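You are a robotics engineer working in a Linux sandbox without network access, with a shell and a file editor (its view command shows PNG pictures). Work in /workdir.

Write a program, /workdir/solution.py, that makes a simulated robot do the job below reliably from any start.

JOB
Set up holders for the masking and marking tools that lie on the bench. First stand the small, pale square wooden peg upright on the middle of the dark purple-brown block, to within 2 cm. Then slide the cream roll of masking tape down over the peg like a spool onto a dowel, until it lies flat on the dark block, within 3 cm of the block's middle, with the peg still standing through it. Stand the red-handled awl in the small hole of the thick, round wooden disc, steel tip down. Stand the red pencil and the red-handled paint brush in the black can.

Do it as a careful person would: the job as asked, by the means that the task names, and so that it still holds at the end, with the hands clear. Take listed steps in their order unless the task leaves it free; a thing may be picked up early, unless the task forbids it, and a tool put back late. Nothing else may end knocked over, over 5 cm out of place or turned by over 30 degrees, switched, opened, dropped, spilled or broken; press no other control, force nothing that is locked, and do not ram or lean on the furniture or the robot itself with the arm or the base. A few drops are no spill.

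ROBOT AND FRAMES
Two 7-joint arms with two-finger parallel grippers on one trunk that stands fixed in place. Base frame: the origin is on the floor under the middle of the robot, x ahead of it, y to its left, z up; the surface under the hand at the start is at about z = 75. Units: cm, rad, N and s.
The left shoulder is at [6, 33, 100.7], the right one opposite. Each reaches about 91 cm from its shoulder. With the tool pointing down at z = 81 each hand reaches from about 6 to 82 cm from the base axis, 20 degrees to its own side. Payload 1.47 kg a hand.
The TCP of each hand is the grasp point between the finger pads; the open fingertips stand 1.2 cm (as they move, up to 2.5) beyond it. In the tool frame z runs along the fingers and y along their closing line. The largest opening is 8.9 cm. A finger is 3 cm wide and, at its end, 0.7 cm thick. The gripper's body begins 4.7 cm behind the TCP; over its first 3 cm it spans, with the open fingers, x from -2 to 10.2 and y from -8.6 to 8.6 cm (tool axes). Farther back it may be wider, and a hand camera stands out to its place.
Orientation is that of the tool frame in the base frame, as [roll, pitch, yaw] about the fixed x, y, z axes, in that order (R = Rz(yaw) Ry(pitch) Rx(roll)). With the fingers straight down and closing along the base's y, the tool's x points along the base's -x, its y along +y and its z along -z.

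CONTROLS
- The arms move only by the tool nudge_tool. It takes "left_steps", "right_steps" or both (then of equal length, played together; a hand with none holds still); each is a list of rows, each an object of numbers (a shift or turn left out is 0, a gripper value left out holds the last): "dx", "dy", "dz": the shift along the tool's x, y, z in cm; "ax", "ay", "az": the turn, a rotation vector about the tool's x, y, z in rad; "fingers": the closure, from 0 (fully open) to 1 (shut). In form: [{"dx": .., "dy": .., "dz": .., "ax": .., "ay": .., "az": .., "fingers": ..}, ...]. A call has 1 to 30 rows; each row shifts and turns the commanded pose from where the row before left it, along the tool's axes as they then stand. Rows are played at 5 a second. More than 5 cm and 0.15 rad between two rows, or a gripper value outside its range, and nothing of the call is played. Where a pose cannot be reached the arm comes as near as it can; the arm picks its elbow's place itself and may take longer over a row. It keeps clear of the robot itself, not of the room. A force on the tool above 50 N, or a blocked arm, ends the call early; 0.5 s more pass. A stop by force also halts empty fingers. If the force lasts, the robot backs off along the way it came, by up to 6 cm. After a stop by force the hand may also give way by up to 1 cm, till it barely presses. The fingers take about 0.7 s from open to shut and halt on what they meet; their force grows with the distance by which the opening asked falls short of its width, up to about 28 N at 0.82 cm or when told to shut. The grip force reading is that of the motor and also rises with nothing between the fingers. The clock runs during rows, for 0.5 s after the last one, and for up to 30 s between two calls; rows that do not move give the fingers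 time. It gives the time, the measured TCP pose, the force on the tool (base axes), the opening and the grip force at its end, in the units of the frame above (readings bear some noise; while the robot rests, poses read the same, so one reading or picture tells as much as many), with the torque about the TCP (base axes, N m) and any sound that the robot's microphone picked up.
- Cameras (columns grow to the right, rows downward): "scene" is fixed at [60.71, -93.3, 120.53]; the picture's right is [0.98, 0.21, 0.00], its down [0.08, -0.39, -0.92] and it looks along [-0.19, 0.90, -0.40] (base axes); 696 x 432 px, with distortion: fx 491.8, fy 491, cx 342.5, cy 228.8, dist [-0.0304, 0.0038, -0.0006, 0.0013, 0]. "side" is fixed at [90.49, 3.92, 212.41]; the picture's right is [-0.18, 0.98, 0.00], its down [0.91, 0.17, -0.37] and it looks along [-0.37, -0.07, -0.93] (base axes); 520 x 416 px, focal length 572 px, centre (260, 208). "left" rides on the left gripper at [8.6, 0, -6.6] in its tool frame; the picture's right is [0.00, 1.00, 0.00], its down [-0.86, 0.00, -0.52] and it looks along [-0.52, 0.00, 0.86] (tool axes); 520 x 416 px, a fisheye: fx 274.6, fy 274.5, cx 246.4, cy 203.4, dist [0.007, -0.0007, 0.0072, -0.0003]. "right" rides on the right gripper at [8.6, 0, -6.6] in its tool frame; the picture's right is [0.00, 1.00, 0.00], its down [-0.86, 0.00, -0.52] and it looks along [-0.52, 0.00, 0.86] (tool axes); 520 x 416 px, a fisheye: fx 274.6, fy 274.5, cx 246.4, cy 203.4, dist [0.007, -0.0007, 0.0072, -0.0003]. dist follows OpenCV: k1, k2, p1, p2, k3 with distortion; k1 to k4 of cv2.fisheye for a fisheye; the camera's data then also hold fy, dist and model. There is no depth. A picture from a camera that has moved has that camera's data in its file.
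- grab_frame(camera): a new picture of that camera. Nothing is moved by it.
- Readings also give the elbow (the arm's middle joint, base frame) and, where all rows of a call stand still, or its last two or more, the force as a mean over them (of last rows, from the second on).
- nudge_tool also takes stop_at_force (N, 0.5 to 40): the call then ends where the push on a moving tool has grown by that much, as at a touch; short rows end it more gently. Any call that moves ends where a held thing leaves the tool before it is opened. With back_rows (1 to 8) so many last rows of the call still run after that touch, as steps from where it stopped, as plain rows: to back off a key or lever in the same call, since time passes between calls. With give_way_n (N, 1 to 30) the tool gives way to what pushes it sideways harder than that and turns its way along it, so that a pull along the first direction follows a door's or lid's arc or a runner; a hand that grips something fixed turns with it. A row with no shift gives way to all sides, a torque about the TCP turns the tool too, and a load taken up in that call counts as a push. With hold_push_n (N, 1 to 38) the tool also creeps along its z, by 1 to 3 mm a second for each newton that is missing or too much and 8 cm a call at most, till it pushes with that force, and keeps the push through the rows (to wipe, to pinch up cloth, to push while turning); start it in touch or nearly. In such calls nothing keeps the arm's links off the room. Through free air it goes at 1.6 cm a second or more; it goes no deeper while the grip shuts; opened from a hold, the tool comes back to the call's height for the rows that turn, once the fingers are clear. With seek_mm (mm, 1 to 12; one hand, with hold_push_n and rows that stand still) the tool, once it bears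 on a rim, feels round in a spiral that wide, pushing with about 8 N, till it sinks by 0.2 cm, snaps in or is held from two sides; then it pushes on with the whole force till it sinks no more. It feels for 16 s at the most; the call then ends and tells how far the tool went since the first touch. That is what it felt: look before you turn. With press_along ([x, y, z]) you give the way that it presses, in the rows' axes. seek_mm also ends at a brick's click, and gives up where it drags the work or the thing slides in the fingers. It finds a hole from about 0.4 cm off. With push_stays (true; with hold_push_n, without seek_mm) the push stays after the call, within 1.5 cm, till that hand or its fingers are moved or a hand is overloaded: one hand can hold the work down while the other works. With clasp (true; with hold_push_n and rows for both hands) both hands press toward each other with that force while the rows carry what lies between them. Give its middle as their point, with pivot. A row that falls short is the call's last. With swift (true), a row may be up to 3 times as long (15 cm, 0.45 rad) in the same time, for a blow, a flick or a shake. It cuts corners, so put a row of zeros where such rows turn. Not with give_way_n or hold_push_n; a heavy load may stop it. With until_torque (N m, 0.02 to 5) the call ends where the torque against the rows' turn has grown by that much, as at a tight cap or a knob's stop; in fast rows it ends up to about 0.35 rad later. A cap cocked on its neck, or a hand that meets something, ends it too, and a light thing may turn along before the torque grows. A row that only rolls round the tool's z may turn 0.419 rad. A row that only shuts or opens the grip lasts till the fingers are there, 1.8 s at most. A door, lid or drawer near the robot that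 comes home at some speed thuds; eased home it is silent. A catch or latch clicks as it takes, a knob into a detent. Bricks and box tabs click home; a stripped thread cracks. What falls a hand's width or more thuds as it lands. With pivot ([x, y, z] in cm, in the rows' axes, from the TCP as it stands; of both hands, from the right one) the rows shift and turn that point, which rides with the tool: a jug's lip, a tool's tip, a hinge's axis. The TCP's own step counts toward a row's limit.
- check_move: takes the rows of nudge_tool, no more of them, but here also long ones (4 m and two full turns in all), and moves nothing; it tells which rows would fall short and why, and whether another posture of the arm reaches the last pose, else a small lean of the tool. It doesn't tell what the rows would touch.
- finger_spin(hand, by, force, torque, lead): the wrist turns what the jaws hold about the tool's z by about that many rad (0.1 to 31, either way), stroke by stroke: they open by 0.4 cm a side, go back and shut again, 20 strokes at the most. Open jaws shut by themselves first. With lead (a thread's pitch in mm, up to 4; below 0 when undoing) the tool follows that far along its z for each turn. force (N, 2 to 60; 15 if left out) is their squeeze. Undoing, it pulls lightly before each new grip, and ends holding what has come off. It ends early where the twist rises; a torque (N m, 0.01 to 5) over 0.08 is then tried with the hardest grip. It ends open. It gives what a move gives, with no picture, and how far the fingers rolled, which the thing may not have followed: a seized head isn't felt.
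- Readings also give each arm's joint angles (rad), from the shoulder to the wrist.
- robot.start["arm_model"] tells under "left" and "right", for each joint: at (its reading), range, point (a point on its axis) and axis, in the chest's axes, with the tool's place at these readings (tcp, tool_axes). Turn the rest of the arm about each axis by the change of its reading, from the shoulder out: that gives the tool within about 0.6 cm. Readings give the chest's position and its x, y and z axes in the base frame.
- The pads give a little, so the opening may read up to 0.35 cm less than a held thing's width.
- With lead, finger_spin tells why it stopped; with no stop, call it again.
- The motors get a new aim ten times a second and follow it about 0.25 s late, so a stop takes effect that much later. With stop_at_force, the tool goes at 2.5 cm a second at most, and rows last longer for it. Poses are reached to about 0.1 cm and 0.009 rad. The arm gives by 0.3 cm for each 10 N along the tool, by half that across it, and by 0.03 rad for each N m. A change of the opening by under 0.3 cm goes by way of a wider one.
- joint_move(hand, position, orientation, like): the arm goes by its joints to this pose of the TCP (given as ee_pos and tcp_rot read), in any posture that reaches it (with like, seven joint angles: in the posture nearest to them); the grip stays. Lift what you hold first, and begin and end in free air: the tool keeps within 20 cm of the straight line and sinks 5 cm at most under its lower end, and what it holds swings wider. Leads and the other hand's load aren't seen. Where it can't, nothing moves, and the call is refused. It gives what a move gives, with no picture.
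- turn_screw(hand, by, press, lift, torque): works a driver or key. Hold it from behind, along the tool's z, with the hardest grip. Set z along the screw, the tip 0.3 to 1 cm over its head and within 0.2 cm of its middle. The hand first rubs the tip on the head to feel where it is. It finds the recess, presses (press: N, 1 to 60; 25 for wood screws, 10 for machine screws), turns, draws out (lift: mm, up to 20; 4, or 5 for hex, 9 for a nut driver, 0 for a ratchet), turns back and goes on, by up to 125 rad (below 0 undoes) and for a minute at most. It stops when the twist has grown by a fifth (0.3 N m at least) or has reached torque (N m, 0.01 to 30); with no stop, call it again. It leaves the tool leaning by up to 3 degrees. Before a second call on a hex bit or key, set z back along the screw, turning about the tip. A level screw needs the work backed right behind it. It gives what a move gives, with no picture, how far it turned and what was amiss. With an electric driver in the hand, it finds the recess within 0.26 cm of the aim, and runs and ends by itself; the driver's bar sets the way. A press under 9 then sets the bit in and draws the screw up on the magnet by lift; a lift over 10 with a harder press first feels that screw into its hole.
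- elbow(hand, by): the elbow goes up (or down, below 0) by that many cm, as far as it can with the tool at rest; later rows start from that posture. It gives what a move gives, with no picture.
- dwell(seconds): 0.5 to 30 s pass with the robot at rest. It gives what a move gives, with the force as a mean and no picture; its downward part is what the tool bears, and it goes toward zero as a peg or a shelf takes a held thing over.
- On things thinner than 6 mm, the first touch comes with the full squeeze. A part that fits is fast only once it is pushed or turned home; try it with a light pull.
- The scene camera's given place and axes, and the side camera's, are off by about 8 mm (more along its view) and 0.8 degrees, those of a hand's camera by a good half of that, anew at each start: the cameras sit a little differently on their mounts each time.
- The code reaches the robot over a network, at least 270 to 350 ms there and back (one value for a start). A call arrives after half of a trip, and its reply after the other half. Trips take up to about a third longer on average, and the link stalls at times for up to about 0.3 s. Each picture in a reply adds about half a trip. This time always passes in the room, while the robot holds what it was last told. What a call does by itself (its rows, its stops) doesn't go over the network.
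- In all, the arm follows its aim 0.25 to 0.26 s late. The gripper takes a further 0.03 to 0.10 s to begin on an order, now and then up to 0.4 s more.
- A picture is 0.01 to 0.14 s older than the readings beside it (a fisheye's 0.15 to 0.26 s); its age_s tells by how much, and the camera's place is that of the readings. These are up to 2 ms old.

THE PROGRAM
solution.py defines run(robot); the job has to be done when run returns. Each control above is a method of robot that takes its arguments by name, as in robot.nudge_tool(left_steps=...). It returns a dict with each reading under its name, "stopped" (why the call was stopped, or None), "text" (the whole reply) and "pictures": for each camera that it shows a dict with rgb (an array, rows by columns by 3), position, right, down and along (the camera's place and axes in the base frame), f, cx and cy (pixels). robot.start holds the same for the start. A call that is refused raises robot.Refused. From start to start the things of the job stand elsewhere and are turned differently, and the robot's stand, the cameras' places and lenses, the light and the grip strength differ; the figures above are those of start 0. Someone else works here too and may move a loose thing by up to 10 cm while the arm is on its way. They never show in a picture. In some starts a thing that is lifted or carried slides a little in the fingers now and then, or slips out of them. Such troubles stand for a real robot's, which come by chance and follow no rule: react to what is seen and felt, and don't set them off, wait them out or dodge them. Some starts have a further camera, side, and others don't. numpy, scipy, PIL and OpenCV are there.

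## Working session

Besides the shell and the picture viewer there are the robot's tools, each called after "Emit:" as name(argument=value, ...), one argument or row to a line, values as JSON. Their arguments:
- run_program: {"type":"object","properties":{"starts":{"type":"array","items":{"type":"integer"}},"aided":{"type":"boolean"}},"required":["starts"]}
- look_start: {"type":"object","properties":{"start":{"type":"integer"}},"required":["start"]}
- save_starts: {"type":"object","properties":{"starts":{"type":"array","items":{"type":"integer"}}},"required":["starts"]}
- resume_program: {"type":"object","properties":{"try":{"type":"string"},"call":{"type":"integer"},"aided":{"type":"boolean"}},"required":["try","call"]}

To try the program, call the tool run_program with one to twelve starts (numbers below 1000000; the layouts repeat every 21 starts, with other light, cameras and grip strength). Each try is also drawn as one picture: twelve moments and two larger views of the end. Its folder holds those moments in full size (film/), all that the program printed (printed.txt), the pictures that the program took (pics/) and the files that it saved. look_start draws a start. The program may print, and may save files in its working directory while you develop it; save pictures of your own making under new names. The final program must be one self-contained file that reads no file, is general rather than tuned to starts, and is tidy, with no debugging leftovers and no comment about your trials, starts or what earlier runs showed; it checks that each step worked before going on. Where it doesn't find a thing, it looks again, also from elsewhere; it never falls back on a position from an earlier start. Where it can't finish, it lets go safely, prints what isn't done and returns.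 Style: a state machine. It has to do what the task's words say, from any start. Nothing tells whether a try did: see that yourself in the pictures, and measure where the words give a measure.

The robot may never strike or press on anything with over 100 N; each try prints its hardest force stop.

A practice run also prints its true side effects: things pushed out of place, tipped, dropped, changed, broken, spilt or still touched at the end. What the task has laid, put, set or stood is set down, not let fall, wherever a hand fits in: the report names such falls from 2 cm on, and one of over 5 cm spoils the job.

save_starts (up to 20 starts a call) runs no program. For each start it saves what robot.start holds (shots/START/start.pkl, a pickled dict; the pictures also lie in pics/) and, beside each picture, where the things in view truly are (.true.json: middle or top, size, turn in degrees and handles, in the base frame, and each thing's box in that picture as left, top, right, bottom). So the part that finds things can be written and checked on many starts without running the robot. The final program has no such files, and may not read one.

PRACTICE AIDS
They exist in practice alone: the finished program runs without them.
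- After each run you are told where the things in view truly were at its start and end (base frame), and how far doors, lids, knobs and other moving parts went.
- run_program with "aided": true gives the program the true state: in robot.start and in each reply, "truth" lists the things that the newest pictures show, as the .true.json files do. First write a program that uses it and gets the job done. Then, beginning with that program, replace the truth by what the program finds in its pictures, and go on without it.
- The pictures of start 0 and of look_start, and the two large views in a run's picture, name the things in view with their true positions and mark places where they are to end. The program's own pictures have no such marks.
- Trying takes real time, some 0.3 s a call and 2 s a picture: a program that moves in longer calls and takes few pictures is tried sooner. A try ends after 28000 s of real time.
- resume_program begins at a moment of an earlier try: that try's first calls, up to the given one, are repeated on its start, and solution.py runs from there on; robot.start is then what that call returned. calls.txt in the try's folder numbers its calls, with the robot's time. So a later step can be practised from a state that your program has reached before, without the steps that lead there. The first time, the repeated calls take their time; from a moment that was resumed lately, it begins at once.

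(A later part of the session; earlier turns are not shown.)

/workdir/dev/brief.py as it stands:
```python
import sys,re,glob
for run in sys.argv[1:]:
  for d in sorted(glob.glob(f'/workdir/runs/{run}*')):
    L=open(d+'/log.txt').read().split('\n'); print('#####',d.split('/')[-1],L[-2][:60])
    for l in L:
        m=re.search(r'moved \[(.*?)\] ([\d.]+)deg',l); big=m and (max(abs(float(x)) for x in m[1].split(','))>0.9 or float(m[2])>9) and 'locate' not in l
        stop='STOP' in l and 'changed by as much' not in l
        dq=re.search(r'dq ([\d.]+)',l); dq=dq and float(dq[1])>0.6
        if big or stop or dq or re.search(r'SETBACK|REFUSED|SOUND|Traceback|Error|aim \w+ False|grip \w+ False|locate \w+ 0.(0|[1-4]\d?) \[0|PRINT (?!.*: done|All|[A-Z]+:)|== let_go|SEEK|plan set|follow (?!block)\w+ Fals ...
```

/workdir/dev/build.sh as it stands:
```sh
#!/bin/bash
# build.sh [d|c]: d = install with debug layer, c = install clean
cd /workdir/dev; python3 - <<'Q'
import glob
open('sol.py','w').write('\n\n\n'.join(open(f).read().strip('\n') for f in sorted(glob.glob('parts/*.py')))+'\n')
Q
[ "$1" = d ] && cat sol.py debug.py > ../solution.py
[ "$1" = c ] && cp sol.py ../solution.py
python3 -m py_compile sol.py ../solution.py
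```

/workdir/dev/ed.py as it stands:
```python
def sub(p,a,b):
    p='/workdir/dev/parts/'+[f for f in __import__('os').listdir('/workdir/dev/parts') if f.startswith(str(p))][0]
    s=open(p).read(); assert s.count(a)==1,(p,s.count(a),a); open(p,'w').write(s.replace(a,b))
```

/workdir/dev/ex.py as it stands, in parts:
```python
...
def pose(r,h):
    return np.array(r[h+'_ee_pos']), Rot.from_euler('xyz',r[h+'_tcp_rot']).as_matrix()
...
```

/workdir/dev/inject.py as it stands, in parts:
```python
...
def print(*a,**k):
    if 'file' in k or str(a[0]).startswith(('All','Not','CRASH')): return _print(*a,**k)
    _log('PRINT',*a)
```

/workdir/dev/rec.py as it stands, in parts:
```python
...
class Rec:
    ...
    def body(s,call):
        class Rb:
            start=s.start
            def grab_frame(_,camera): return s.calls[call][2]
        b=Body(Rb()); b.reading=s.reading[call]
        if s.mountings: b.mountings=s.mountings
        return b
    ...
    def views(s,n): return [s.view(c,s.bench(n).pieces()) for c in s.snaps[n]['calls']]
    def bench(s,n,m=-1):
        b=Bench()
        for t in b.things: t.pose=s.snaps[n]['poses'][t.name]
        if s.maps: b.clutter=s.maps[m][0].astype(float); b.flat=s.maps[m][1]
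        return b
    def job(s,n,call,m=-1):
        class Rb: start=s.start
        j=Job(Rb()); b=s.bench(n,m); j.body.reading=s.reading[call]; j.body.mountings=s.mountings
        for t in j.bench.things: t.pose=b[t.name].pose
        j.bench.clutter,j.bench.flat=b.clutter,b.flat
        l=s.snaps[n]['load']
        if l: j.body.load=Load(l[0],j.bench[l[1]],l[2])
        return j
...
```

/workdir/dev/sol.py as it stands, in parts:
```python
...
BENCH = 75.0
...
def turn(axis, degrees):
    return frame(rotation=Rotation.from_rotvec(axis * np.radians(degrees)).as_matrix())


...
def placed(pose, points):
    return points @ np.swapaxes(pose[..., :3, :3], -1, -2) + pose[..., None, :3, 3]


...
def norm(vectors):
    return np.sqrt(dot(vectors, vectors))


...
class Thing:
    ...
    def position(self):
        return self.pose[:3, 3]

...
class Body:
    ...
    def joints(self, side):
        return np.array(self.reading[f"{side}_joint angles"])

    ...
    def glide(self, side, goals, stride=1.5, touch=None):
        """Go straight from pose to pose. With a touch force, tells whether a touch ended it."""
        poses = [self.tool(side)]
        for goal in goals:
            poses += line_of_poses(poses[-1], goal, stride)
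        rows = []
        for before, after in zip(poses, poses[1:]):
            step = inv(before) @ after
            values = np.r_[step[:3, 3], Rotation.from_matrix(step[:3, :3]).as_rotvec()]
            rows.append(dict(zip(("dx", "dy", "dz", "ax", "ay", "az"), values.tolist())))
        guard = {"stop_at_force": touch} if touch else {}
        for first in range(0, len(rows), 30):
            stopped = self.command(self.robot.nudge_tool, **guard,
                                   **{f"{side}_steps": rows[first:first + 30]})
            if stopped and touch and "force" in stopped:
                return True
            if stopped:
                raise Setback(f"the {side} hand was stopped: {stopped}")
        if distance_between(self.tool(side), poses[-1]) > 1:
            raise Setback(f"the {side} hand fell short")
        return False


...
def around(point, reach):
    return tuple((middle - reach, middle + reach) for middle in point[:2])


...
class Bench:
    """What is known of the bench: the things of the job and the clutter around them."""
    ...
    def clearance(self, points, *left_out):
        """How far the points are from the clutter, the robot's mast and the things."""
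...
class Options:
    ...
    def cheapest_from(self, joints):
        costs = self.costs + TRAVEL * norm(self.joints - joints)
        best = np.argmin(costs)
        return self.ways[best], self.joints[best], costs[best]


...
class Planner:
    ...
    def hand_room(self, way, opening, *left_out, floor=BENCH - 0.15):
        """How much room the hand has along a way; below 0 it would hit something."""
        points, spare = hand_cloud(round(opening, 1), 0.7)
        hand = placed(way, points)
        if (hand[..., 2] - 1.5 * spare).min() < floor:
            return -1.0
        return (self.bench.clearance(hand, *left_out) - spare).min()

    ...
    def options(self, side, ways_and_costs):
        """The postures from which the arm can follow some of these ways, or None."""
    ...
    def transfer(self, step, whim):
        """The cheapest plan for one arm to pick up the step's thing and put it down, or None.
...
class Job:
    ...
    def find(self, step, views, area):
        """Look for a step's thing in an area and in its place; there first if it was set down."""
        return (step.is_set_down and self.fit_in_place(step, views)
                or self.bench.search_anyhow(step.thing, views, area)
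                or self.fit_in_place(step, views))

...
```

```bash
cd /workdir/runs; for s in 401 403 404 406 410; do echo "#### $s"; awk '/ plan /{plan=$0} /== grasp/{buf=plan "\n"} /^\[[0-9]+ [0-9]+s\]    /{buf=buf $0 "\n"} /SETBACK/{if (buf!="" && ($0 ~ /between|left the tool/)) {n=split(buf,a,"\n"); print a[1]; for(i=(n>6?n-5:2);i<n;i++) print a[i];} buf=""}' 016_start$s/log.txt | sed 's/the commanded pose.*//; s/stop_at_force/saf/' | cut -c1-175; done
```

```text
#### 401
[139 298s]  plan stand the pencil in the can: right hold 1.8 cost 5.5 open 2.6 z [0.0, 0.0, -1.0] room 4.1
[146 322s]    nudge right 9 {'saf': 2.5} p [55.87, -32.04, 77.51] F [0.2, 0.7, 1.0] w 2.56  STOP stopped in row 9 (right hand): the force on the tool changed by as much as was
[147 323s]    nudge right 1  p [55.93, -31.95, 77.62] F [0.7, 0.2, 0.3] w 2.56    
[148 324s]    nudge right 1  p [55.93, -31.95, 77.64] F [0.0, 0.1, 0.2] w 0.72    
[149 326s]    nudge right 4  p [55.9, -32.07, 80.69] F [0.4, -0.1, 0.4] w 0.72    
[150 328s]    nudge right 8  p [55.89, -32.22, 91.35] F [0.3, 0.5, -0.1] w 0.0    SOUND ['heard: thud']
[192 448s]  plan stand the brush in the can: right hold 0.8 cost 9.3 open 4.1 z [0.0, 0.0, -1.0] room 27.8
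[203 481s]    nudge right 1  p [32.38, -49.98, 77.53] F [0.5, -0.1, 1.3] w 2.42    
[204 482s]    nudge right 4  p [32.44, -49.98, 80.64] F [-1.0, 0.3, -1.6] w 2.42    
[205 485s]    nudge right 8  p [32.34, -50.03, 91.6] F [0.8, -0.3, -0.1] w 2.42    
[206 488s]    joint right 0  p [44.95, -44.4, 97.08] F [0.0, 0.0, 0.2] w 0.0 dq 0.02 q[0.0, -0.3, 0.1, 2.5, -1.0, 1.0, 2.2]   
[207 489s]    joint right 0  p [44.91, -44.45, 97.04] F [-0.3, -0.2, -0.1] w 0.0 dq 0.99 q[0.0, -0.3, 0.1, 2.5, -1.0, 1.0, 2.2] STOP stopped (right hand): the held thing left 
#### 403
[134 298s]  plan stand the pencil in the can: right hold 0.8 cost 5.3 open 2.6 z [0.0, 0.0, -1.0] room 3.7
[144 331s]    nudge right 9 {'saf': 2.5} p [61.52, -20.09, 77.5] F [0.3, 0.1, -0.1] w 2.6  STOP stopped in row 9 (right hand): the force on the tool changed by as much as was 
[145 332s]    nudge right 1  p [61.55, -20.09, 77.62] F [-0.7, 0.5, -0.3] w 2.6    
[146 334s]    nudge right 1  p [61.54, -20.09, 77.61] F [0.5, -0.8, 0.0] w 0.75    
[147 335s]    nudge right 4  p [61.44, -20.1, 80.56] F [0.1, -0.6, -0.7] w 0.75    
[148 338s]    nudge right 8  p [61.69, -20.01, 88.51] F [0.2, 0.7, 0.7] w 0.0  STOP stopped in row 7 (right hand): the held thing left the tool; 
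[196 467s]  plan stand the brush in the can: right hold 0.8 cost 8.5 open 4.1 z [0.0, 0.0, -1.0] room 6.1
[203 491s]    nudge right 8 {'saf': 2.5} p [48.46, -43.24, 77.42] F [-0.3, 0.0, 0.1] w 4.08  STOP stopped in row 8 (right hand): the force on the tool changed by as much as wa
[204 492s]    nudge right 1  p [48.47, -43.26, 77.51] F [0.1, 0.5, 0.0] w 4.08    
[205 493s]    nudge right 1  p [48.47, -43.26, 77.51] F [-0.5, -0.4, -0.5] w 2.45    
[206 495s]    nudge right 4  p [48.51, -43.27, 80.72] F [-0.2, 0.4, 0.0] w 2.45    
[207 497s]    nudge right 8  p [48.57, -43.3, 88.13] F [0.0, -0.4, 1.7] w 0.0  STOP stopped in row 7 (right hand): the held thing left the tool; 
#### 404
[153 357s]  plan stand the pencil in the can: right hold 1.3 cost 4.6 open 2.6 z [0.0, 0.0, -1.0] room 3.8
[160 378s]    nudge right 8 {'saf': 2.5} p [58.21, -33.16, 77.52] F [-0.1, 0.4, 1.1] w 2.56  STOP stopped in row 7 (right hand): the force on the tool changed by as much as wa
[161 379s]    nudge right 1  p [58.2, -33.15, 77.62] F [0.8, -0.1, -0.6] w 2.59    
[162 380s]    nudge right 1  p [58.2, -33.15, 77.61] F [-0.1, -0.4, -1.1] w 0.77    
[163 382s]    nudge right 4  p [58.17, -33.4, 80.63] F [-0.2, -0.4, -1.5] w 0.77    
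[164 383s]    nudge right 8  p [58.33, -33.4, 81.45] F [0.3, 0.6, 2.0] w 0.02  STOP stopped in row 2 (right hand): the held thing left the tool; 
[176 405s]  plan stand the pencil in the can: right hold 0.8 cost 5.8 open 2.6 z [0.0, 0.0, -1.0] room 4.0
[186 456s]    nudge right 8 {'saf': 2.5} p [58.13, -34.1, 77.5] F [0.2, 0.6, 0.6] w 2.59  STOP stopped in row 6 (right hand): the force on the tool changed by as much as was a
[187 457s]    nudge right 1  p [58.1, -34.15, 77.65] F [0.4, -0.1, 0.0] w 2.59    
[188 458s]    nudge right 1  p [58.1, -34.12, 77.64] F [-0.3, 0.1, 0.6] w 0.77    
[189 460s]    nudge right 4  p [58.14, -34.25, 80.57] F [0.3, -0.1, -0.1] w 0.77    
[190 462s]    nudge right 8  p [58.12, -34.0, 91.54] F [0.1, -1.0, -0.2] w 0.0    
[233 578s]  plan stand the brush in the can: right hold 1.3 cost 8.5 open 4.1 z [0.0, 0.0, -1.0] room 12.5
[240 602s]    nudge right 7 {'saf': 4} p [50.56, -41.5, 77.95] F [0.6, 0.5, 0.3] w 4.09    
[241 604s]    nudge right 8 {'saf': 2.5} p [50.52, -41.6, 77.45] F [-0.1, -0.5, -0.2] w 4.09    
[242 606s]    nudge right 1  p [50.53, -41.62, 77.5] F [1.0, -0.6, 1.5] w 2.49    
[243 608s]    nudge right 4  p [50.52, -41.58, 80.64] F [0.2, -0.3, -0.4] w 2.49    
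[244 610s]    nudge right 8  p [50.58, -41.57, 88.07] F [0.3, 0.1, -0.1] w 0.0  STOP stopped in row 7 (right hand): the held thing left the tool; 
[263 660s]  plan stand the brush in the can: right hold 2.2 cost 8.6 open 4.1 z [0.0, 0.0, -1.0] room 12.0
[270 684s]    nudge right 7 {'saf': 4} p [51.16, -42.03, 78.0] F [-0.2, -0.4, -0.3] w 4.03    
[271 687s]    nudge right 9 {'saf': 2.5} p [51.12, -42.0, 77.5] F [-0.1, -0.6, 0.1] w 4.03    
[272 688s]    nudge right 1  p [51.16, -42.04, 77.53] F [-0.4, -0.9, 1.4] w 2.48    
[273 690s]    nudge right 4  p [51.09, -41.99, 80.5] F [-0.3, 1.4, 0.4] w 0.0    
[274 691s]    nudge right 8  p [51.13, -41.99, 80.53] F [0.6, 0.1, 0.7] w 0.0  STOP stopped in row 1 (right hand): the held thing left the tool; 
[293 741s]  plan stand the brush in the can: right hold 2.0 cost 8.7 open 3.3 z [0.0, 0.0, -1.0] room 12.0
[301 769s]    nudge right 8 {'saf': 2.5} p [51.34, -42.24, 77.48] F [-0.2, 0.1, 0.4] w 3.26  STOP stopped in row 8 (right hand): the force on the tool changed by as much as wa
[302 770s]    nudge right 1  p [51.34, -42.27, 77.61] F [-0.8, 0.1, 0.6] w 3.26    
[303 771s]    nudge right 1  p [51.34, -42.26, 77.61] F [-0.2, 0.4, 0.2] w 2.48    
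[304 773s]    nudge right 4  p [51.3, -42.29, 80.62] F [-0.2, 0.0, -0.5] w 2.48    
[305 776s]    nudge right 8  p [51.37, -42.38, 90.1] F [0.4, -0.6, 0.2] w 0.0  STOP stopped in row 8 (right hand): the held thing left the tool; 
[324 833s]  plan stand the brush in the can: right hold 2.0 cost 8.6 open 3.3 z [0.0, 0.0, -1.0] room 11.8
[333 865s]    nudge right 1  p [52.23, -40.89, 77.6] F [0.6, 0.2, 0.0] w 3.28    
[334 866s]    nudge right 1  p [52.3, -40.87, 77.51] F [-0.2, -0.1, 0.0] w 2.48    
[335 868s]    nudge right 4  p [52.27, -40.84, 80.69] F [-0.2, 0.2, 0.1] w 2.48    
[336 870s]    nudge right 8  p [52.3, -40.67, 91.68] F [0.6, 0.1, -0.9] w 2.48    
[337 873s]    joint right 0  p [69.34, -10.02, 101.1] F [-0.3, 0.4, 0.1] w 0.0 dq 0.05 q[0.4, 0.3, -0.1, 2.0, 0.5, 0.1, -0.7] STOP stopped (right hand): the held thing left th
#### 406
[96 215s]  plan stand the awl in the disc: left hold 2.3 cost 6.9 open 2.8 z [0.0, 0.1, -0.99] room 0.8
[104 238s]    nudge left 9 {'saf': 2.5} p [42.81, -7.21, 77.67] F [-1.0, 0.6, 0.0] w 2.76  STOP stopped in row 9 (left hand): the force on the tool changed by as much as was a
[105 239s]    nudge left 1  p [42.73, -7.31, 77.8] F [0.5, 0.3, 0.3] w 2.82    
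[106 240s]    nudge left 1  p [42.74, -7.3, 77.79] F [-0.1, 0.3, -0.1] w 1.04    
[107 242s]    nudge left 4  p [42.74, -7.12, 80.71] F [0.3, 0.3, -0.2] w 1.04    
[108 245s]    nudge left 8  p [42.73, -7.78, 91.82] F [-0.1, -1.0, -0.5] w 0.0  STOP stopped in row 8 (left hand): the held thing left the tool; 
[157 367s]  plan stand the pencil in the can: right hold 0.8 cost 4.8 open 2.6 z [0.0, 0.0, -1.0] room 2.9
[164 390s]    nudge right 10 {'saf': 2.5} p [64.82, -47.35, 77.51] F [-0.4, 0.0, 1.6] w 2.54  STOP stopped in row 8 (right hand): the force on the tool changed by as much as w
[165 391s]    nudge right 1  p [64.82, -47.36, 77.63] F [-0.7, -0.9, 0.3] w 2.54    
[166 392s]    nudge right 1  p [64.83, -47.35, 77.62] F [0.7, -0.3, -0.6] w 0.75    
[167 394s]    nudge right 4  p [64.76, -47.4, 80.53] F [0.0, -0.2, -0.5] w 0.75    
[168 396s]    nudge right 8  p [64.9, -47.28, 91.67] F [0.8, 0.7, -0.3] w 0.01    
[179 415s]  plan stand the pencil in the can: right hold 2.4 cost 6.4 open 2.6 z [0.0, 0.0, -1.0] room 4.7
[185 449s]    nudge right 7 {'saf': 4} p [60.03, -50.46, 80.48] F [1.7, -0.3, 0.5] w 2.6    
[186 452s]    nudge right 12 {'saf': 2.5} p [60.12, -50.39, 79.32] F [0.1, -1.0, -0.2] w 2.6    
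[187 454s]    nudge right 1  p [60.17, -50.41, 79.53] F [-0.8, -0.1, 4.5] w 0.0    
[200 477s]  plan stand the pencil in the can: right hold 1.8 cost 7.7 open 1.8 z [0.37, -0.31, -0.88] room 0.7
[206 512s]    nudge right 9 {'saf': 4} p [69.35, -47.51, 81.84] F [-0.9, -0.8, 3.2] w 1.78    
[207 514s]    nudge right 10 {'saf': 2.5} p [69.35, -47.38, 81.76] F [0.1, -0.6, 1.4] w 1.77  STOP stopped in row 4 (right hand): the force on the tool changed by as much as w
[208 515s]    nudge right 1  p [69.34, -47.42, 81.8] F [0.8, -1.4, 2.7] w 1.74    
[209 516s]    nudge right 1  p [69.32, -47.39, 81.8] F [-0.8, -0.2, 0.6] w 0.0    
#### 410
[36 48s]  plan stand the peg on the block: right hold 0.6 cost 2.0 open 7.3 z [0.0, 0.0, -1.0] room 6.9
[43 94s]    nudge right 1 {'saf': 4} p [53.21, 2.82, 80.85] F [-0.4, 0.1, 0.0] w 7.34    
[44 95s]    nudge right 1  p [53.22, 2.86, 80.79] F [0.3, 0.7, -0.5] w 4.06    
[45 98s]    nudge right 7  p [53.15, 2.7, 86.15] F [0.8, 0.4, 0.6] w 4.06    
[46 100s]    nudge right 8  p [53.12, 2.92, 96.97] F [-0.6, 0.1, -1.2] w 4.06    
[47 102s]    joint right 0  p [30.02, 5.55, 92.27] F [-0.2, 0.5, 0.5] w 0.01 dq 0.09 q[0.9, 0.0, 0.1, 2.2, 0.0, 1.0, -1.6]   SOUND ['heard: thud']
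[61 130s]  plan stand the peg on the block: left hold 4.3 cost 6.9 open 7.0 z [-0.06, 0.06, -1.0] room 5.9
[67 174s]    nudge left 14 {'saf': 4} p [47.69, 9.72, 77.24] F [0.4, 0.0, -0.5] w 7.05    
[68 176s]    nudge left 1 {'saf': 4} p [47.72, 9.68, 76.99] F [-0.1, 0.9, 3.4] w 7.05    
[69 178s]    nudge left 1  p [47.69, 9.29, 77.56] F [-5.0, -2.8, 12.7] w 3.81    
[70 180s]    nudge left 7  p [47.61, 9.94, 81.79] F [1.4, 0.5, -1.1] w 3.81    
[71 183s]    nudge left 8  p [48.01, 9.22, 93.4] F [-0.1, 0.8, 0.1] w 0.01  STOP stopped in row 8 (left hand): the held thing left the tool; 
[116 300s]  plan slide the tape over the peg: right hold 0.0 cost 4.1 open 4.1 z [-0.41, 0.71, -0.57] room 5.2
[126 328s]    nudge right 1 {'saf': 4} p [47.82, 25.11, 78.53] F [0.8, 1.1, -0.3] w 4.13    
[127 329s]    nudge right 1  p [47.85, 25.1, 78.57] F [0.2, 0.1, -0.2] w 1.88    
[128 330s]    nudge right 4  p [47.93, 25.04, 81.53] F [0.2, 0.5, -1.2] w 1.88    
[129 332s]    nudge right 7  p [50.73, 20.14, 89.64] F [-0.4, 0.3, -0.3] w 1.94    
[130 334s]    joint right 0  p [50.74, 20.17, 89.58] F [-0.4, -0.9, 0.0] w 0.02 dq 0.75 q[0.5, 0.8, 0.2, 1.3, 0.9, 1.1, -1.9] STOP stopped (right hand): the held thing left th
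```

```bash
cd /workdir/runs; awk '/^\[168 /{p=1} /^\[24[0-9] /{p=0} p' 016_start406/log.txt | grep -vE "joint|aim|== |cpu" | sed 's/the commanded pose.*//; s/stop_at_force/saf/; s/STOP stopped in row.*force on.*/TOUCH/' | cut -c1-190; ls 016_start406/ov | grep pencil; cat ../dev/ov.py
```

```text
[168 396s]    nudge right 8  p [64.9, -47.28, 91.67] F [0.8, 0.7, -0.3] w 0.01    
[168 396s] !! SETBACK the pencil is not between the fingers
[168 396s] PRINT GRASP: the pencil is not between the fingers
[169 398s]    nudge right 1  p [64.87, -47.27, 91.67] F [-0.3, -0.7, 0.4] w 2.6    
[179 415s]  #42 search pencil True (0.46, [0.82, 0.82, 0.82]) moved [6.25, 2.03, -11.78] 7.7deg at [65.79, -48.15, 77.68] x[-0.94, -0.35, 0.0]
[179 415s]  plan stand the pencil in the can: right hold 2.4 cost 6.4 open 2.6 z [0.0, 0.0, -1.0] room 4.7
[180 437s]    nudge right 1  p [49.52, -45.25, 98.84] F [-0.7, 0.1, 0.0] w 2.6    
[182 440s]  #43 follow pencil True [0.8] moved [-0.17, -0.07, 0.0] 1.0deg at [65.62, -48.22, 77.68] x[-0.93, -0.37, 0.0]
[183 446s]    nudge right 8 {'saf': 5} p [60.16, -50.26, 82.78] F [0.5, 0.7, -0.7] w 2.6    
[184 446s]  #44 follow pencil True [0.85] moved [-0.06, 0.04, 0.0] 0.4deg at [65.56, -48.18, 77.68] x[-0.93, -0.38, 0.0]
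[185 449s]    nudge right 7 {'saf': 4} p [60.03, -50.46, 80.48] F [1.7, -0.3, 0.5] w 2.6    
[186 452s]    nudge right 12 {'saf': 2.5} p [60.12, -50.39, 79.32] F [0.1, -1.0, -0.2] w 2.6    
[187 454s]    nudge right 1  p [60.17, -50.41, 79.53] F [-0.8, -0.1, 4.5] w 0.0    
[187 454s] !! SETBACK the pencil is not between the fingers
[187 454s] PRINT GRASP: the pencil is not between the fingers
[188 455s]    nudge right 1  p [60.1, -50.42, 79.27] F [-0.4, 0.4, 0.0] w 2.6    
[189 458s]    nudge right 10  p [60.18, -50.39, 94.08] F [-0.1, -0.1, 0.1] w 2.6    
[200 477s]  #45 search pencil True (0.36, [0.8, 0.8, 0.8]) moved [-0.85, -1.72, 0.0] 30.0deg at [64.71, -49.9, 77.68] x[-0.92, -0.28, -0.29]
[200 477s]  plan stand the pencil in the can: right hold 1.8 cost 7.7 open 1.8 z [0.37, -0.31, -0.88] room 0.7
[201 500s]    nudge right 1  p [56.3, -41.95, 93.48] F [-0.1, 0.2, 1.1] w 1.81    
[203 502s]  #46 follow pencil True [0.8] moved [0.01, -0.01, 0.0] 0.1deg at [64.72, -49.91, 77.68] x[-0.91, -0.29, -0.29]
[204 508s]    nudge right 8 {'saf': 5} p [69.57, -47.48, 85.16] F [-0.1, -0.3, -0.2] w 1.81    
[205 508s]  #47 search pencil False (0.17, [0.11, 0.14, 0.17]) moved [0.0, 0.0, 0.0] 0.0deg at [64.72, -49.91, 77.68] x[-0.91, -0.29, -0.29]
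[205 508s]  #48 follow pencil True (0.47, [0.14, 0.17, 0.47]) moved [-0.04, 0.05, 0.0] 0.2deg at [64.68, -49.86, 77.68] x[-0.92, -0.28, -0.29]
[206 512s]    nudge right 9 {'saf': 4} p [69.35, -47.51, 81.84] F [-0.9, -0.8, 3.2] w 1.78    
[207 514s]    nudge right 10 {'saf': 2.5} p [69.35, -47.38, 81.76] F [0.1, -0.6, 1.4] w 1.77  TOUCH
[208 515s]    nudge right 1  p [69.34, -47.42, 81.8] F [0.8, -1.4, 2.7] w 1.74    
[209 516s]    nudge right 1  p [69.32, -47.39, 81.8] F [-0.8, -0.2, 0.6] w 0.0    
[209 516s] !! SETBACK the pencil is not between the fingers
[209 516s] PRINT GRASP: the pencil is not between the fingers
[210 518s]    nudge right 1  p [69.34, -47.45, 81.85] F [0.5, -1.2, 0.7] w 1.75    
[211 520s]    nudge right 10  p [69.27, -47.42, 95.36] F [0.3, 0.2, -0.1] w 1.77    
[221 537s]  #49 search pencil True (0.45, [0.75, 0.75, 0.75]) moved [-0.03, -0.1, 0.04] 23.1deg at [64.64, -49.96, 77.72] x[-0.92, -0.28, -0.28]
[221 537s]  plan stand the pencil in the can: right hold 2.9 cost 6.6 open 1.8 z [0.27, 0.07, -0.96] room 4.0
[222 558s]    nudge right 1  p [54.65, -45.0, 93.49] F [-0.3, 0.1, 0.2] w 1.77    
[224 560s]  #50 follow pencil True [0.83] moved [0.01, -0.04, 0.0] 0.1deg at [64.65, -50.0, 77.72] x[-0.92, -0.28, -0.28]
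[225 566s]    nudge right 8 {'saf': 5} p [58.75, -51.67, 84.84] F [0.1, 0.8, -0.2] w 1.77    
[226 566s]  #51 follow pencil True [0.84] moved [-0.03, 0.05, 0.0] 0.0deg at [64.62, -49.96, 77.72] x[-0.92, -0.28, -0.28]
[227 571s]    nudge right 16 {'saf': 4} p [58.71, -51.89, 78.53] F [0.2, 1.0, -0.3] w 1.77    
[228 574s]    nudge right 9 {'saf': 2.5} p [58.46, -51.76, 77.86] F [1.5, -0.4, 1.2] w 1.76    
[229 575s]    nudge right 1  p [58.42, -51.65, 77.82] F [-0.6, 1.2, 2.1] w 0.71    
[230 578s]    nudge right 9  p [58.61, -51.75, 84.75] F [-0.7, 0.2, -0.1] w 0.71    
[231 580s]    nudge right 8  p [56.51, -52.34, 95.41] F [0.0, 0.3, -0.5] w 0.71    
[231 580s]  grip [-5.9, 0.0, 2.2] x [1.0, 0.0, 0.0] z [0.0, 0.0, -1.0] goal [58.61, -51.76, 78.19]
[237 591s]  #52 grip pencil True [0.72, 0.7, 0.72] moved [-0.15, 0.33, -0.22] 1.3deg at [62.36, -30.54, 101.6] x[0.04, -0.32, 0.95]
[237 591s]  #53 follow can True [0.72] moved [0.1, -0.04, 0.0] 0.0deg at [62.38, -30.26, 81.0] x[1.0, 0.0, 0.0] z[0.0, 0.0, 1.0]
[238 596s]    nudge right 5 {'saf': 5} p [62.72, -30.88, 103.14] F [-0.5, -0.1, 2.3] w 0.71    
040_160_follow_pencil.jpg
041_162_follow_pencil.jpg
042_179_search_pencil.jpg
043_182_follow_pencil.jpg
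044_184_follow_pencil.jpg
045_200_search_pencil.jpg
046_203_follow_pencil.jpg
047_205_search_pencil.jpg
048_205_follow_pencil.jpg
049_221_search_pencil.jpg
050_224_follow_pencil.jpg
051_226_follow_pencil.jpg
052_237_grip_pencil.jpg
054_240_grip_pencil.jpg
057_253_locate_pencil.jpg
065_288_locate_pencil.jpg
import sys,glob,cv2,numpy as np
# ov.py RUN n n n ... -> /tmp/m.png
ims=[]
for a in sys.argv[1:]:
    if '_' in a: run=glob.glob('/workdir/runs/'+a)[0]; continue
    f=glob.glob(f'{run}/ov/{int(a):03d}_*')[0]; im=cv2.imread(f)
    for k in range(0,im.shape[1],520):
        t=im[:,k:k+520].copy(); cv2.putText(t,run[-6:]+' '+f.split('/')[-1][:-4],(4,18),0,.55,(0,255,255),2); ims.append(t)
c=min(3,len(ims)) if len(ims)!=4 else 2
while len(ims)%c: ims.append(ims[0]*0)
m=np.vstack([np.hstack(ims[i:i+c]) for i in range(0,len(ims),c)])
if m.shape[1]>1300: m=cv2.resize(m,None,fx=.8,fy=.8,interpolation=cv2.INTER_AREA)
cv2.imwrite('/tmp/m.png',m)
```

```bash
cd /workdir/dev; python3 ov.py 016_start406 42 44 48
```

```text
(no output)
```

View /tmp/m.png

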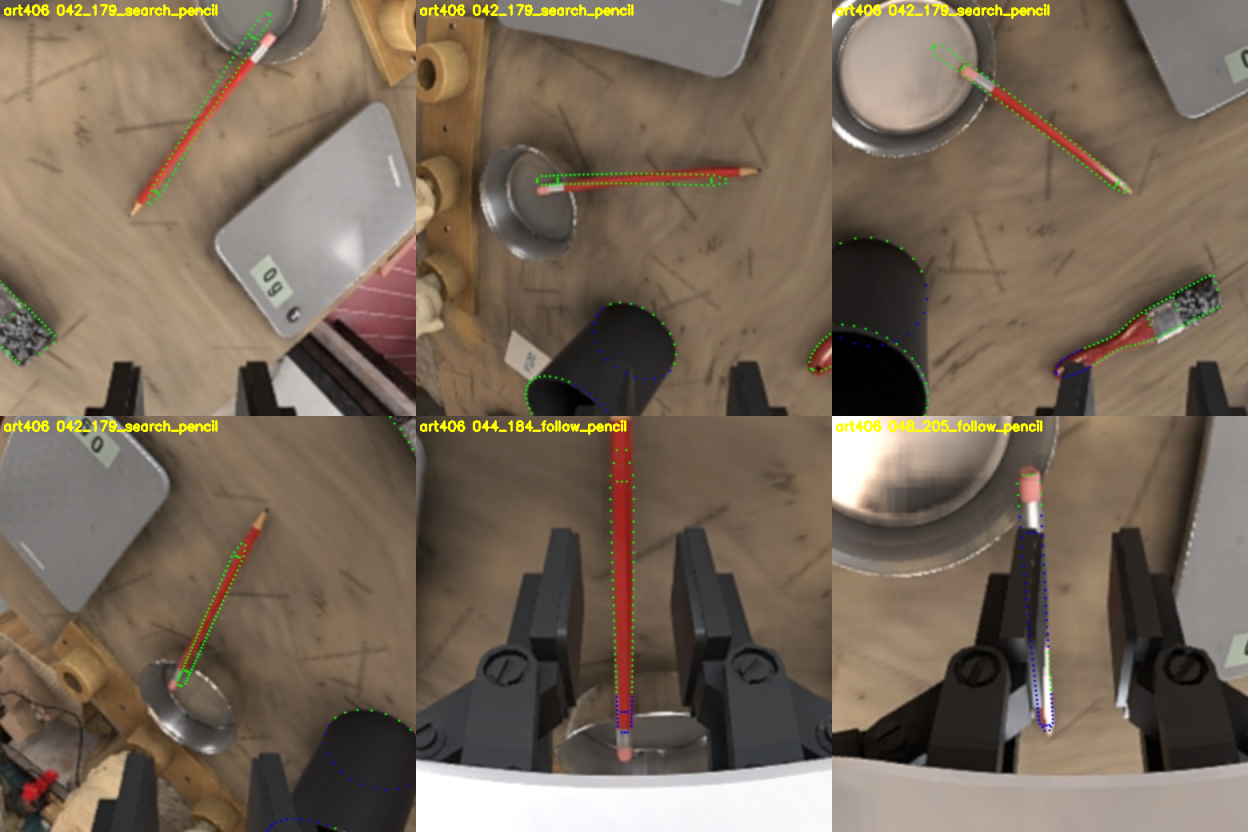

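```bash
cd /workdir/dev; cat > t_two.py <<'E'
from rec import *
R=Rec('016_start406')
for n in (42,45,49):
    s=R.snaps[n]; j=R.job(n,s['calls'][-1],0); t=j.bench['pencil']; t.pose=s['before']; b=j.bench
    old=Bench.is_plausible
    def spy(self,thing,pose,score):
        r=old(self,thing,pose,score); c=placed(pose,thing.shape.cloud); log.append((round(float(score),2),bool(r),round(c[:,2].min()-75,2),round(b.clearance(c,thing).min(),2))); return r
    log=[]; Bench.is_plausible=spy; ok=j.find(j.steps[3],R.views(n),around(t.position,28)); Bench.is_plausible=old
    print(n,ok,log[:2],log[-1],t.position.round(2),t.pose[:3,:3].T.round(2).tolist())
    p=j.planner.transfer(j.steps[3],0); print('  ',p and (p.side,round(p.cost,1),p.options.cheapest_from(j.body.joints(p.side))[0][-1][:3,1:3].T.round(2).tolist()))
E
OMP_NUM_THREADS=1 python3 t_two.py
cat > /tmp/e.py <<'E'
from ed import sub
sub(10,'''def nudged(pose''','''def unrolled(pose):
    """The pose turned about its x until its y is level."""
    return pose @ turn(X, -np.degrees(np.arctan2(pose[2, 1], pose[2, 2])))


def nudged(pose''')
sub(60,'''            fits.append((pose, 0.88 * score))
''','''            fits.append((unrolled(pose) if thing.name in ("awl", "pencil") else pose, 0.88 * score))
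''')
sub(60,"self.clearance(cloud, thing).min() < 0.7):","self.clearance(cloud, thing).min() < 1.5):")
sub(70,'''                room = min(self.hand_room(way, hold.opening, thing),
''','''                room = min(self.hand_room(way, hold.opening, thing),
                           self.hand_room(way[2:], hold.width, thing, floor=BENCH - 0.4),
''')
sub(90,"TRIES_PER_THING = 14","TRIES_PER_THING = 24  # each plan and each setback counts as one")
sub(90,"whim = 0.5 * (self.tries[ready[0].thing] - 1)","whim = min(0.5 * (self.tries[ready[0].thing] - 1), 3)")
sub(90,"self.tries[ready[0].thing] += 4","self.tries[ready[0].thing] += 7")
E
PYTHONPATH=. python3 /tmp/e.py && bash build.sh; OMP_NUM_THREADS=1 python3 t_two.py;  OMP_NUM_THREADS=1 P=2 timeout 400 python3 mock.py 0,1 226 230 2>&1 | cut -c1-130
```

```text
42 True [(0.72, False, np.float64(0.24), np.float64(1.14)), (0.72, False, np.float64(0.22), np.float64(1.12))] (0.6, True, np.float64(2.3), np.float64(-0.17)) [ 65.79 -48.14  77.68] [[-0.94, -0.35, -0.0], [0.35, -0.94, 0.0], [-0.0, -0.0, 1.0]]
   ('right', np.float64(5.8), [[-0.35, 0.94, -0.0], [0.0, 0.0, -1.0]])
45 True [(0.7, True, np.float64(0.15), np.float64(0.03))] (0.7, True, np.float64(0.15), np.float64(0.03)) [ 64.71 -49.9   77.68] [[-0.91, -0.29, -0.29], [0.27, -0.96, 0.09], [-0.3, 0.01, 0.95]]
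   ('right', np.float64(6.3), [[-0.27, 0.96, -0.09], [0.3, -0.01, -0.95]])
49 True [(0.66, True, np.float64(0.11), np.float64(-0.08))] (0.66, True, np.float64(0.11), np.float64(-0.08)) [ 64.69 -49.96  77.64] [[-0.92, -0.28, -0.29], [0.4, -0.67, -0.63], [-0.02, -0.69, 0.72]]
   None
42 True [(0.72, True, np.float64(0.24), np.float64(1.14))] (0.72, True, np.float64(0.24), np.float64(1.14)) [ 64.11 -48.82  77.83] [[-0.89, -0.36, -0.29], [0.38, -0.93, -0.0], [-0.27, -0.11, 0.96]]
   ('right', np.float64(5.5), [[-0.38, 0.93, 0.0], [0.27, 0.11, -0.96]])
45 True [(0.7, True, np.float64(0.15), np.float64(0.06))] (0.7, True, np.float64(0.15), np.float64(0.06)) [ 64.71 -49.9   77.68] [[-0.91, -0.29, -0.29], [0.3, -0.95, 0.0], [-0.28, -0.09, 0.96]]
   ('right', np.float64(6.3), [[-0.3, 0.95, 0.0], [0.28, 0.09, -0.96]])
49 True [(0.66, True, np.float64(0.11), np.float64(-0.06))] (0.66, True, np.float64(0.11), np.float64(-0.06)) [ 64.69 -49.96  77.64] [[-0.92, -0.28, -0.29], [0.29, -0.96, 0.0], [-0.28, -0.08, 0.96]]
   ('right', np.float64(5.5), [[-0.29, 0.96, -0.0], [0.28, 0.08, -0.96]])
#### 226 0
  stand the peg on the b left  hold 1.6 cost  5.0 room 1.0 t 1 obs True d27 el30 across 1.00 t1 | room 3.2
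  slide the tape over th left  hold 0.0 cost  4.0 room 3.5 t 3 obs True d33 el30 across 0.99 t1 | room 0.9
  stand the awl in the d right hold 0.8 cost  3.2 room 2.3 t 1 obs True d27 el30 across 0.98 t1 | room 6.0
  stand the pencil in th right hold 0.8 cost  5.9 room 1.8 t 6 obs True d33 el30 across 0.74 t1 | room 1.4
  stand the brush in the right hold 0.8 cost  9.7 room 3.4 t 7 obs True d27 el30 across 0.98 t1 | room 1.0
All done.
 time 46 travel 56 moves 64 joint room 0.31
#### 230 0
  stand the peg on the b right hold 0.6 cost  3.2 room 10.4 t 2 obs True d27 el30 across 0.97 t1 | room 3.7
  slide the tape over th left  hold 0.0 cost  5.9 room 12.5 t 3 obs True d33 el30 across 0.97 t1 | room 0.9
  stand the awl in the d left  hold 0.8 cost  3.1 room 5.9 t 1 obs True d27 el30 across 1.00 t1 | room 4.9
  stand the pencil in th right hold 0.8 cost  4.2 room 3.3 t 2 obs True d27 el30 across 1.00 t1 | room 1.4
  stand the brush in the right hold 0.8 cost  7.7 room 5.2 t 7 obs True d27 el30 across 0.99 t1 | room 1.4
All done.
 time 38 travel 54 moves 60 joint room 0.30
#### 226 1
  stand the peg on the b left  hold 4.6 cost  7.5 room 1.8 t 2 obs True d27 el30 across 1.00 t1 | room 4.1
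  slide the tape over th left  hold 0.0 cost  4.6 room 2.6 t 3 obs True d27 el30 across 1.00 t1 | room 0.9
  stand the awl in the d right hold 0.8 cost  3.0 room 4.3 t 1 obs True d27 el30 across 0.98 t1 | room 6.0
  stand the pencil in th right hold 1.8 cost  6.5 room 4.4 t 6 obs True d33 el30 across 0.74 t1 | room 1.3
  stand the brush in the right hold 0.8 cost  9.7 room 2.9 t 7 obs True d27 el30 across 0.97 t1 | room 0.9
All done.
 time 45 travel 60 moves 64 joint room 0.31
#### 230 1
  stand the peg on the b right hold 4.6 cost  7.8 room 1.8 t 1 obs True d27 el30 across 0.87 t1 | room 4.1
  slide the tape over th left  hold 0.0 cost  5.7 room 12.5 t 3 obs True d27 el30 across 0.88 t1 | room 0.9
  stand the awl in the d right hold 0.8 cost  4.5 room 1.6 t 1 obs True d40 el60 across 0.97 t1 | room 6.0
  stand the pencil in th right hold 0.8 cost  5.4 room 1.8 t 5 obs True d27 el30 across 0.95 t1 | room 1.4
  stand the brush in the right hold 0.8 cost  9.1 room 13.0 t 6 obs True d27 el30 across 0.93 t1 | room 0.9
All done.
 time 40 travel 55 moves 59 joint room 0.30
```

```bash
cd /workdir/dev; python3 brief.py 016 | grep -vE "held thing left|SOUND|not between" | cut -c1-170; python3 - <<'E'
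import re,glob,numpy as np
m=0
for f in sorted(glob.glob('/workdir/runs/016*/log.txt')):
    F=[(np.linalg.norm(eval(x[2])),x[1]) for x in re.finditer(r'\[(\d+) \d+s\].* F (\[.*?\])',open(f).read())]
    print(f[-11:-8],[(round(a),c) for a,c in sorted(F)[-3:]],end='; ')
E
```

```text
##### 016_start400 [224 520s] PRINT All done.
[141 304s]  #43 search can True [0.75, 0.26, 0.16] moved [7.0, -1.4, 0.0] 0.0deg at [59.51, -17.59, 81.0]
[141 304s]  #44 follow can True [0.14, 0.75, 0.26, 0.16] moved [7.0, -1.4, 0.0] 0.0deg at [59.51, -17.59, 81.0]
##### 016_start401 [267 648s] PRINT All done.
[160 346s]  #40 search pencil True (0.82, [0.82, 0.82, 0.82]) moved [-0.04, 0.74, -13.79] 0.4deg at [61.13, -34.12, 75.38]
[218 510s]  #51 search brush True (0.72, [0.73, 0.73, 0.73]) moved [11.58, -5.88, -15.43] 71.6deg at [56.94, -47.58, 75.6]
##### 016_start402 [205 480s] PRINT All done.
##### 016_start403 [272 662s] PRINT All done.
[160 358s]  #38 search pencil True (0.78, [0.78, 0.78, 0.78]) moved [-0.29, -1.15, -10.95] 0.9deg at [61.72, -15.07, 75.38]
[219 517s]  #49 search brush True (0.68, [0.71, 0.71, 0.72]) moved [0.64, -0.56, -10.43] 0.8deg at [44.06, -40.27, 75.6]
##### 016_start404 [400 1040s] PRINT All done.
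[105 236s]  #28 search awl True (0.82, [0.78, 0.82, 0.82]) moved [-6.84, -0.89, 0.0] 0.4deg at [45.65, -2.96, 75.5]
[105 236s]  #29 follow awl True (0.09, [0.78, 0.82, 0.82]) moved [-6.84, -0.89, 0.0] 0.4deg at [45.65, -2.96, 75.5]
[105 236s] !! SETBACK the awl is not where it was
[176 405s]  #41 search pencil True (0.81, [0.81, 0.83, 0.83]) moved [-0.2, 0.29, -3.85] 1.9deg at [58.84, -40.07, 75.38]
[200 479s]  #44 search pencil True (0.8, [0.78, 0.8, 0.81]) moved [-0.59, 2.78, -13.93] 2.0deg at [58.23, -37.27, 75.38]
[257 631s]  #55 search brush True (0.69, [0.72, 0.73, 0.73]) moved [0.63, 0.07, -10.39] 1.5deg at [45.35, -45.66, 75.6]
[287 713s]  #60 search brush True (0.68, [0.7, 0.7, 0.7]) moved [0.23, 0.15, -2.88] 1.6deg at [45.32, -45.77, 75.6]
[318 799s]  #65 search brush True (0.69, [0.72, 0.72, 0.72]) moved [1.15, 1.31, -12.45] 4.5deg at [46.39, -44.84, 75.6]
[350 895s]  #70 search brush True (0.69, [0.7, 0.7, 0.7]) moved [-7.05, -23.32, -18.89] 51.6deg at [59.94, -35.96, 75.6]
##### 016_start405 [216 486s] PRINT All done.
##### 016_start406 [300 748s] PRINT All done.
[122 272s]  #29 search awl True (0.76, [0.76, 0.76, 0.76]) moved [0.11, 0.68, -14.1] 0.8deg at [47.65, -6.84, 75.5]
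[179 415s]  #42 search pencil True (0.46, [0.82, 0.82, 0.82]) moved [6.25, 2.03, -11.78] 7.7deg at [65.79, -48.15, 77.68]
[200 477s]  #45 search pencil True (0.36, [0.8, 0.8, 0.8]) moved [-0.85, -1.72, 0.0] 30.0deg at [64.71, -49.9, 77.68]
[221 537s]  #49 search pencil True (0.45, [0.75, 0.75, 0.75]) moved [-0.03, -0.1, 0.04] 23.1deg at [64.64, -49.96, 77.72]
##### 016_start407 [224 516s] PRINT All done.
[105 231s]  #30 follow pencil False (0.36, [0.23, 0.36, 0.36]) moved [0.0, 0.0, 0.0] 0.0deg at [58.71, -32.12, 75.38]
##### 016_start408 [259 595s] PRINT All done.
[52 112s]  #11 grip peg True [0.31, 0.6, 0.6] moved [-0.2, -0.04, -3.5] 14.0deg at [52.77, 11.56, 86.92]
[52 112s] !! SETBACK the peg has slid in the fingers
[184 432s] REFUSED joint_move it found no way there; nothing moved [0.4, 0.0, -0.1, 2.3, 0.1, -0.4, -0.5] [64.0, -15.0, 107.0]
[186 434s] REFUSED joint_move it found no way there; nothing moved [1.1, 0.1, -0.5, 2.5, 0.7, -0.9, -0.3] [59.0, -18.0, 109.0]
[187 434s] REFUSED joint_move it found no way there; nothing moved [0.0, 0.2, 0.1, 2.2, -0.5, -0.6, 0.0] [69.0, -18.0, 110.0]
[188 434s] REFUSED joint_move it found no way there; nothing moved [0.1, 0.0, 0.0, 2.3, 0.9, 0.5, -1.4] [59.0, -25.0, 95.0]
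[188 434s] !! SETBACK with this grip there is no way to stand the brush in the can
[226 522s]    joint right 0  p [63.05, -16.76, 108.88] F [-0.5, 0.4, 0.0] w 2.46 dq 1.16 q[1.1, 0.5, -1.2, 2.3, -0.7, -1.1, 0.8]   
##### 016_start409 [209 505s] PRINT All done.
##### 016_start410 [310 767s] PRINT All done.
[61 130s]  #11 search peg True (0.26, [0.59, 0.59, 0.59]) moved [16.43, 5.54, -13.47] 110.1deg at [46.46, 11.09, 76.9]
[85 208s]  #14 search peg True (0.61, [0.54, 0.61, 0.61]) moved [-3.48, 3.89, -14.49] 179.9deg at [43.24, 14.51, 78.9]
[145 362s]  #25 search tape True (0.84, [0.84, 0.84, 0.84]) moved [5.34, 4.7, -11.03] 0.3deg at [51.93, 23.15, 76.25]
[187 464s]  #41 search awl True (0.82, [0.57, 0.81, 0.82]) moved [5.22, 6.5, 0.0] 20.5deg at [52.59, -0.48, 75.5]
[187 464s]  #42 follow awl True (0.0, [0.57, 0.81, 0.82]) moved [5.22, 6.5, 0.0] 20.5deg at [52.59, -0.48, 75.5]
[187 464s] !! SETBACK the awl is not where it was
##### 016_start411 [239 597s] PRINT All done.
[142 339s]  #38 follow pencil False (0.0, [0.27, 0.35, 0.39]) moved [0.0, 0.0, 0.0] 0.0deg at [53.54, -29.17, 75.38]
[142 339s] !! SETBACK the pencil is not where it was
[154 365s]  #39 search pencil True (0.81, [0.81, 0.81, 0.82]) moved [8.1, 1.5, 0.0] 0.6deg at [61.64, -27.67, 75.38]
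[201 506s] REFUSED joint_move it found no way there; nothing moved [-0.4, 0.3, 0.1, 2.1, -1.5, -1.2, 0.7] [56.0, -22.0, 109.0]
[202 506s] REFUSED joint_move it found no way there; nothing moved [-0.3, 0.0, 0.0, 2.3, -0.2, 0.3, 0.5] [60.0, -51.0, 97.0]
400 [(2, '193'), (2, '152'), (3, '151')]; 401 [(2, '81'), (2, '204'), (4, '231')]; 402 [(2, '9'), (2, '197'), (2, '103')]; 403 [(2, '46'), (2, '252'), (3, '231')]; 404 [(2, '120'), (2, '89'), (2, '164')]; 405 [(2, '51'), (2, '151'), (3, '178')]; 406 [(3, '208'), (3, '206'), (5, '187')]; 407 [(2, '76'), (2, '78'), (2, '185')]; 408 [(2, '2'), (2, '99'), (2, '180')]; 409 [(2, '157'), (2, '55'), (3, '174')]; 410 [(4, '68'), (4, '239'), (14, '69')]; 411 [(2, '115'), (2, '79'), (5, '197')]; 
```

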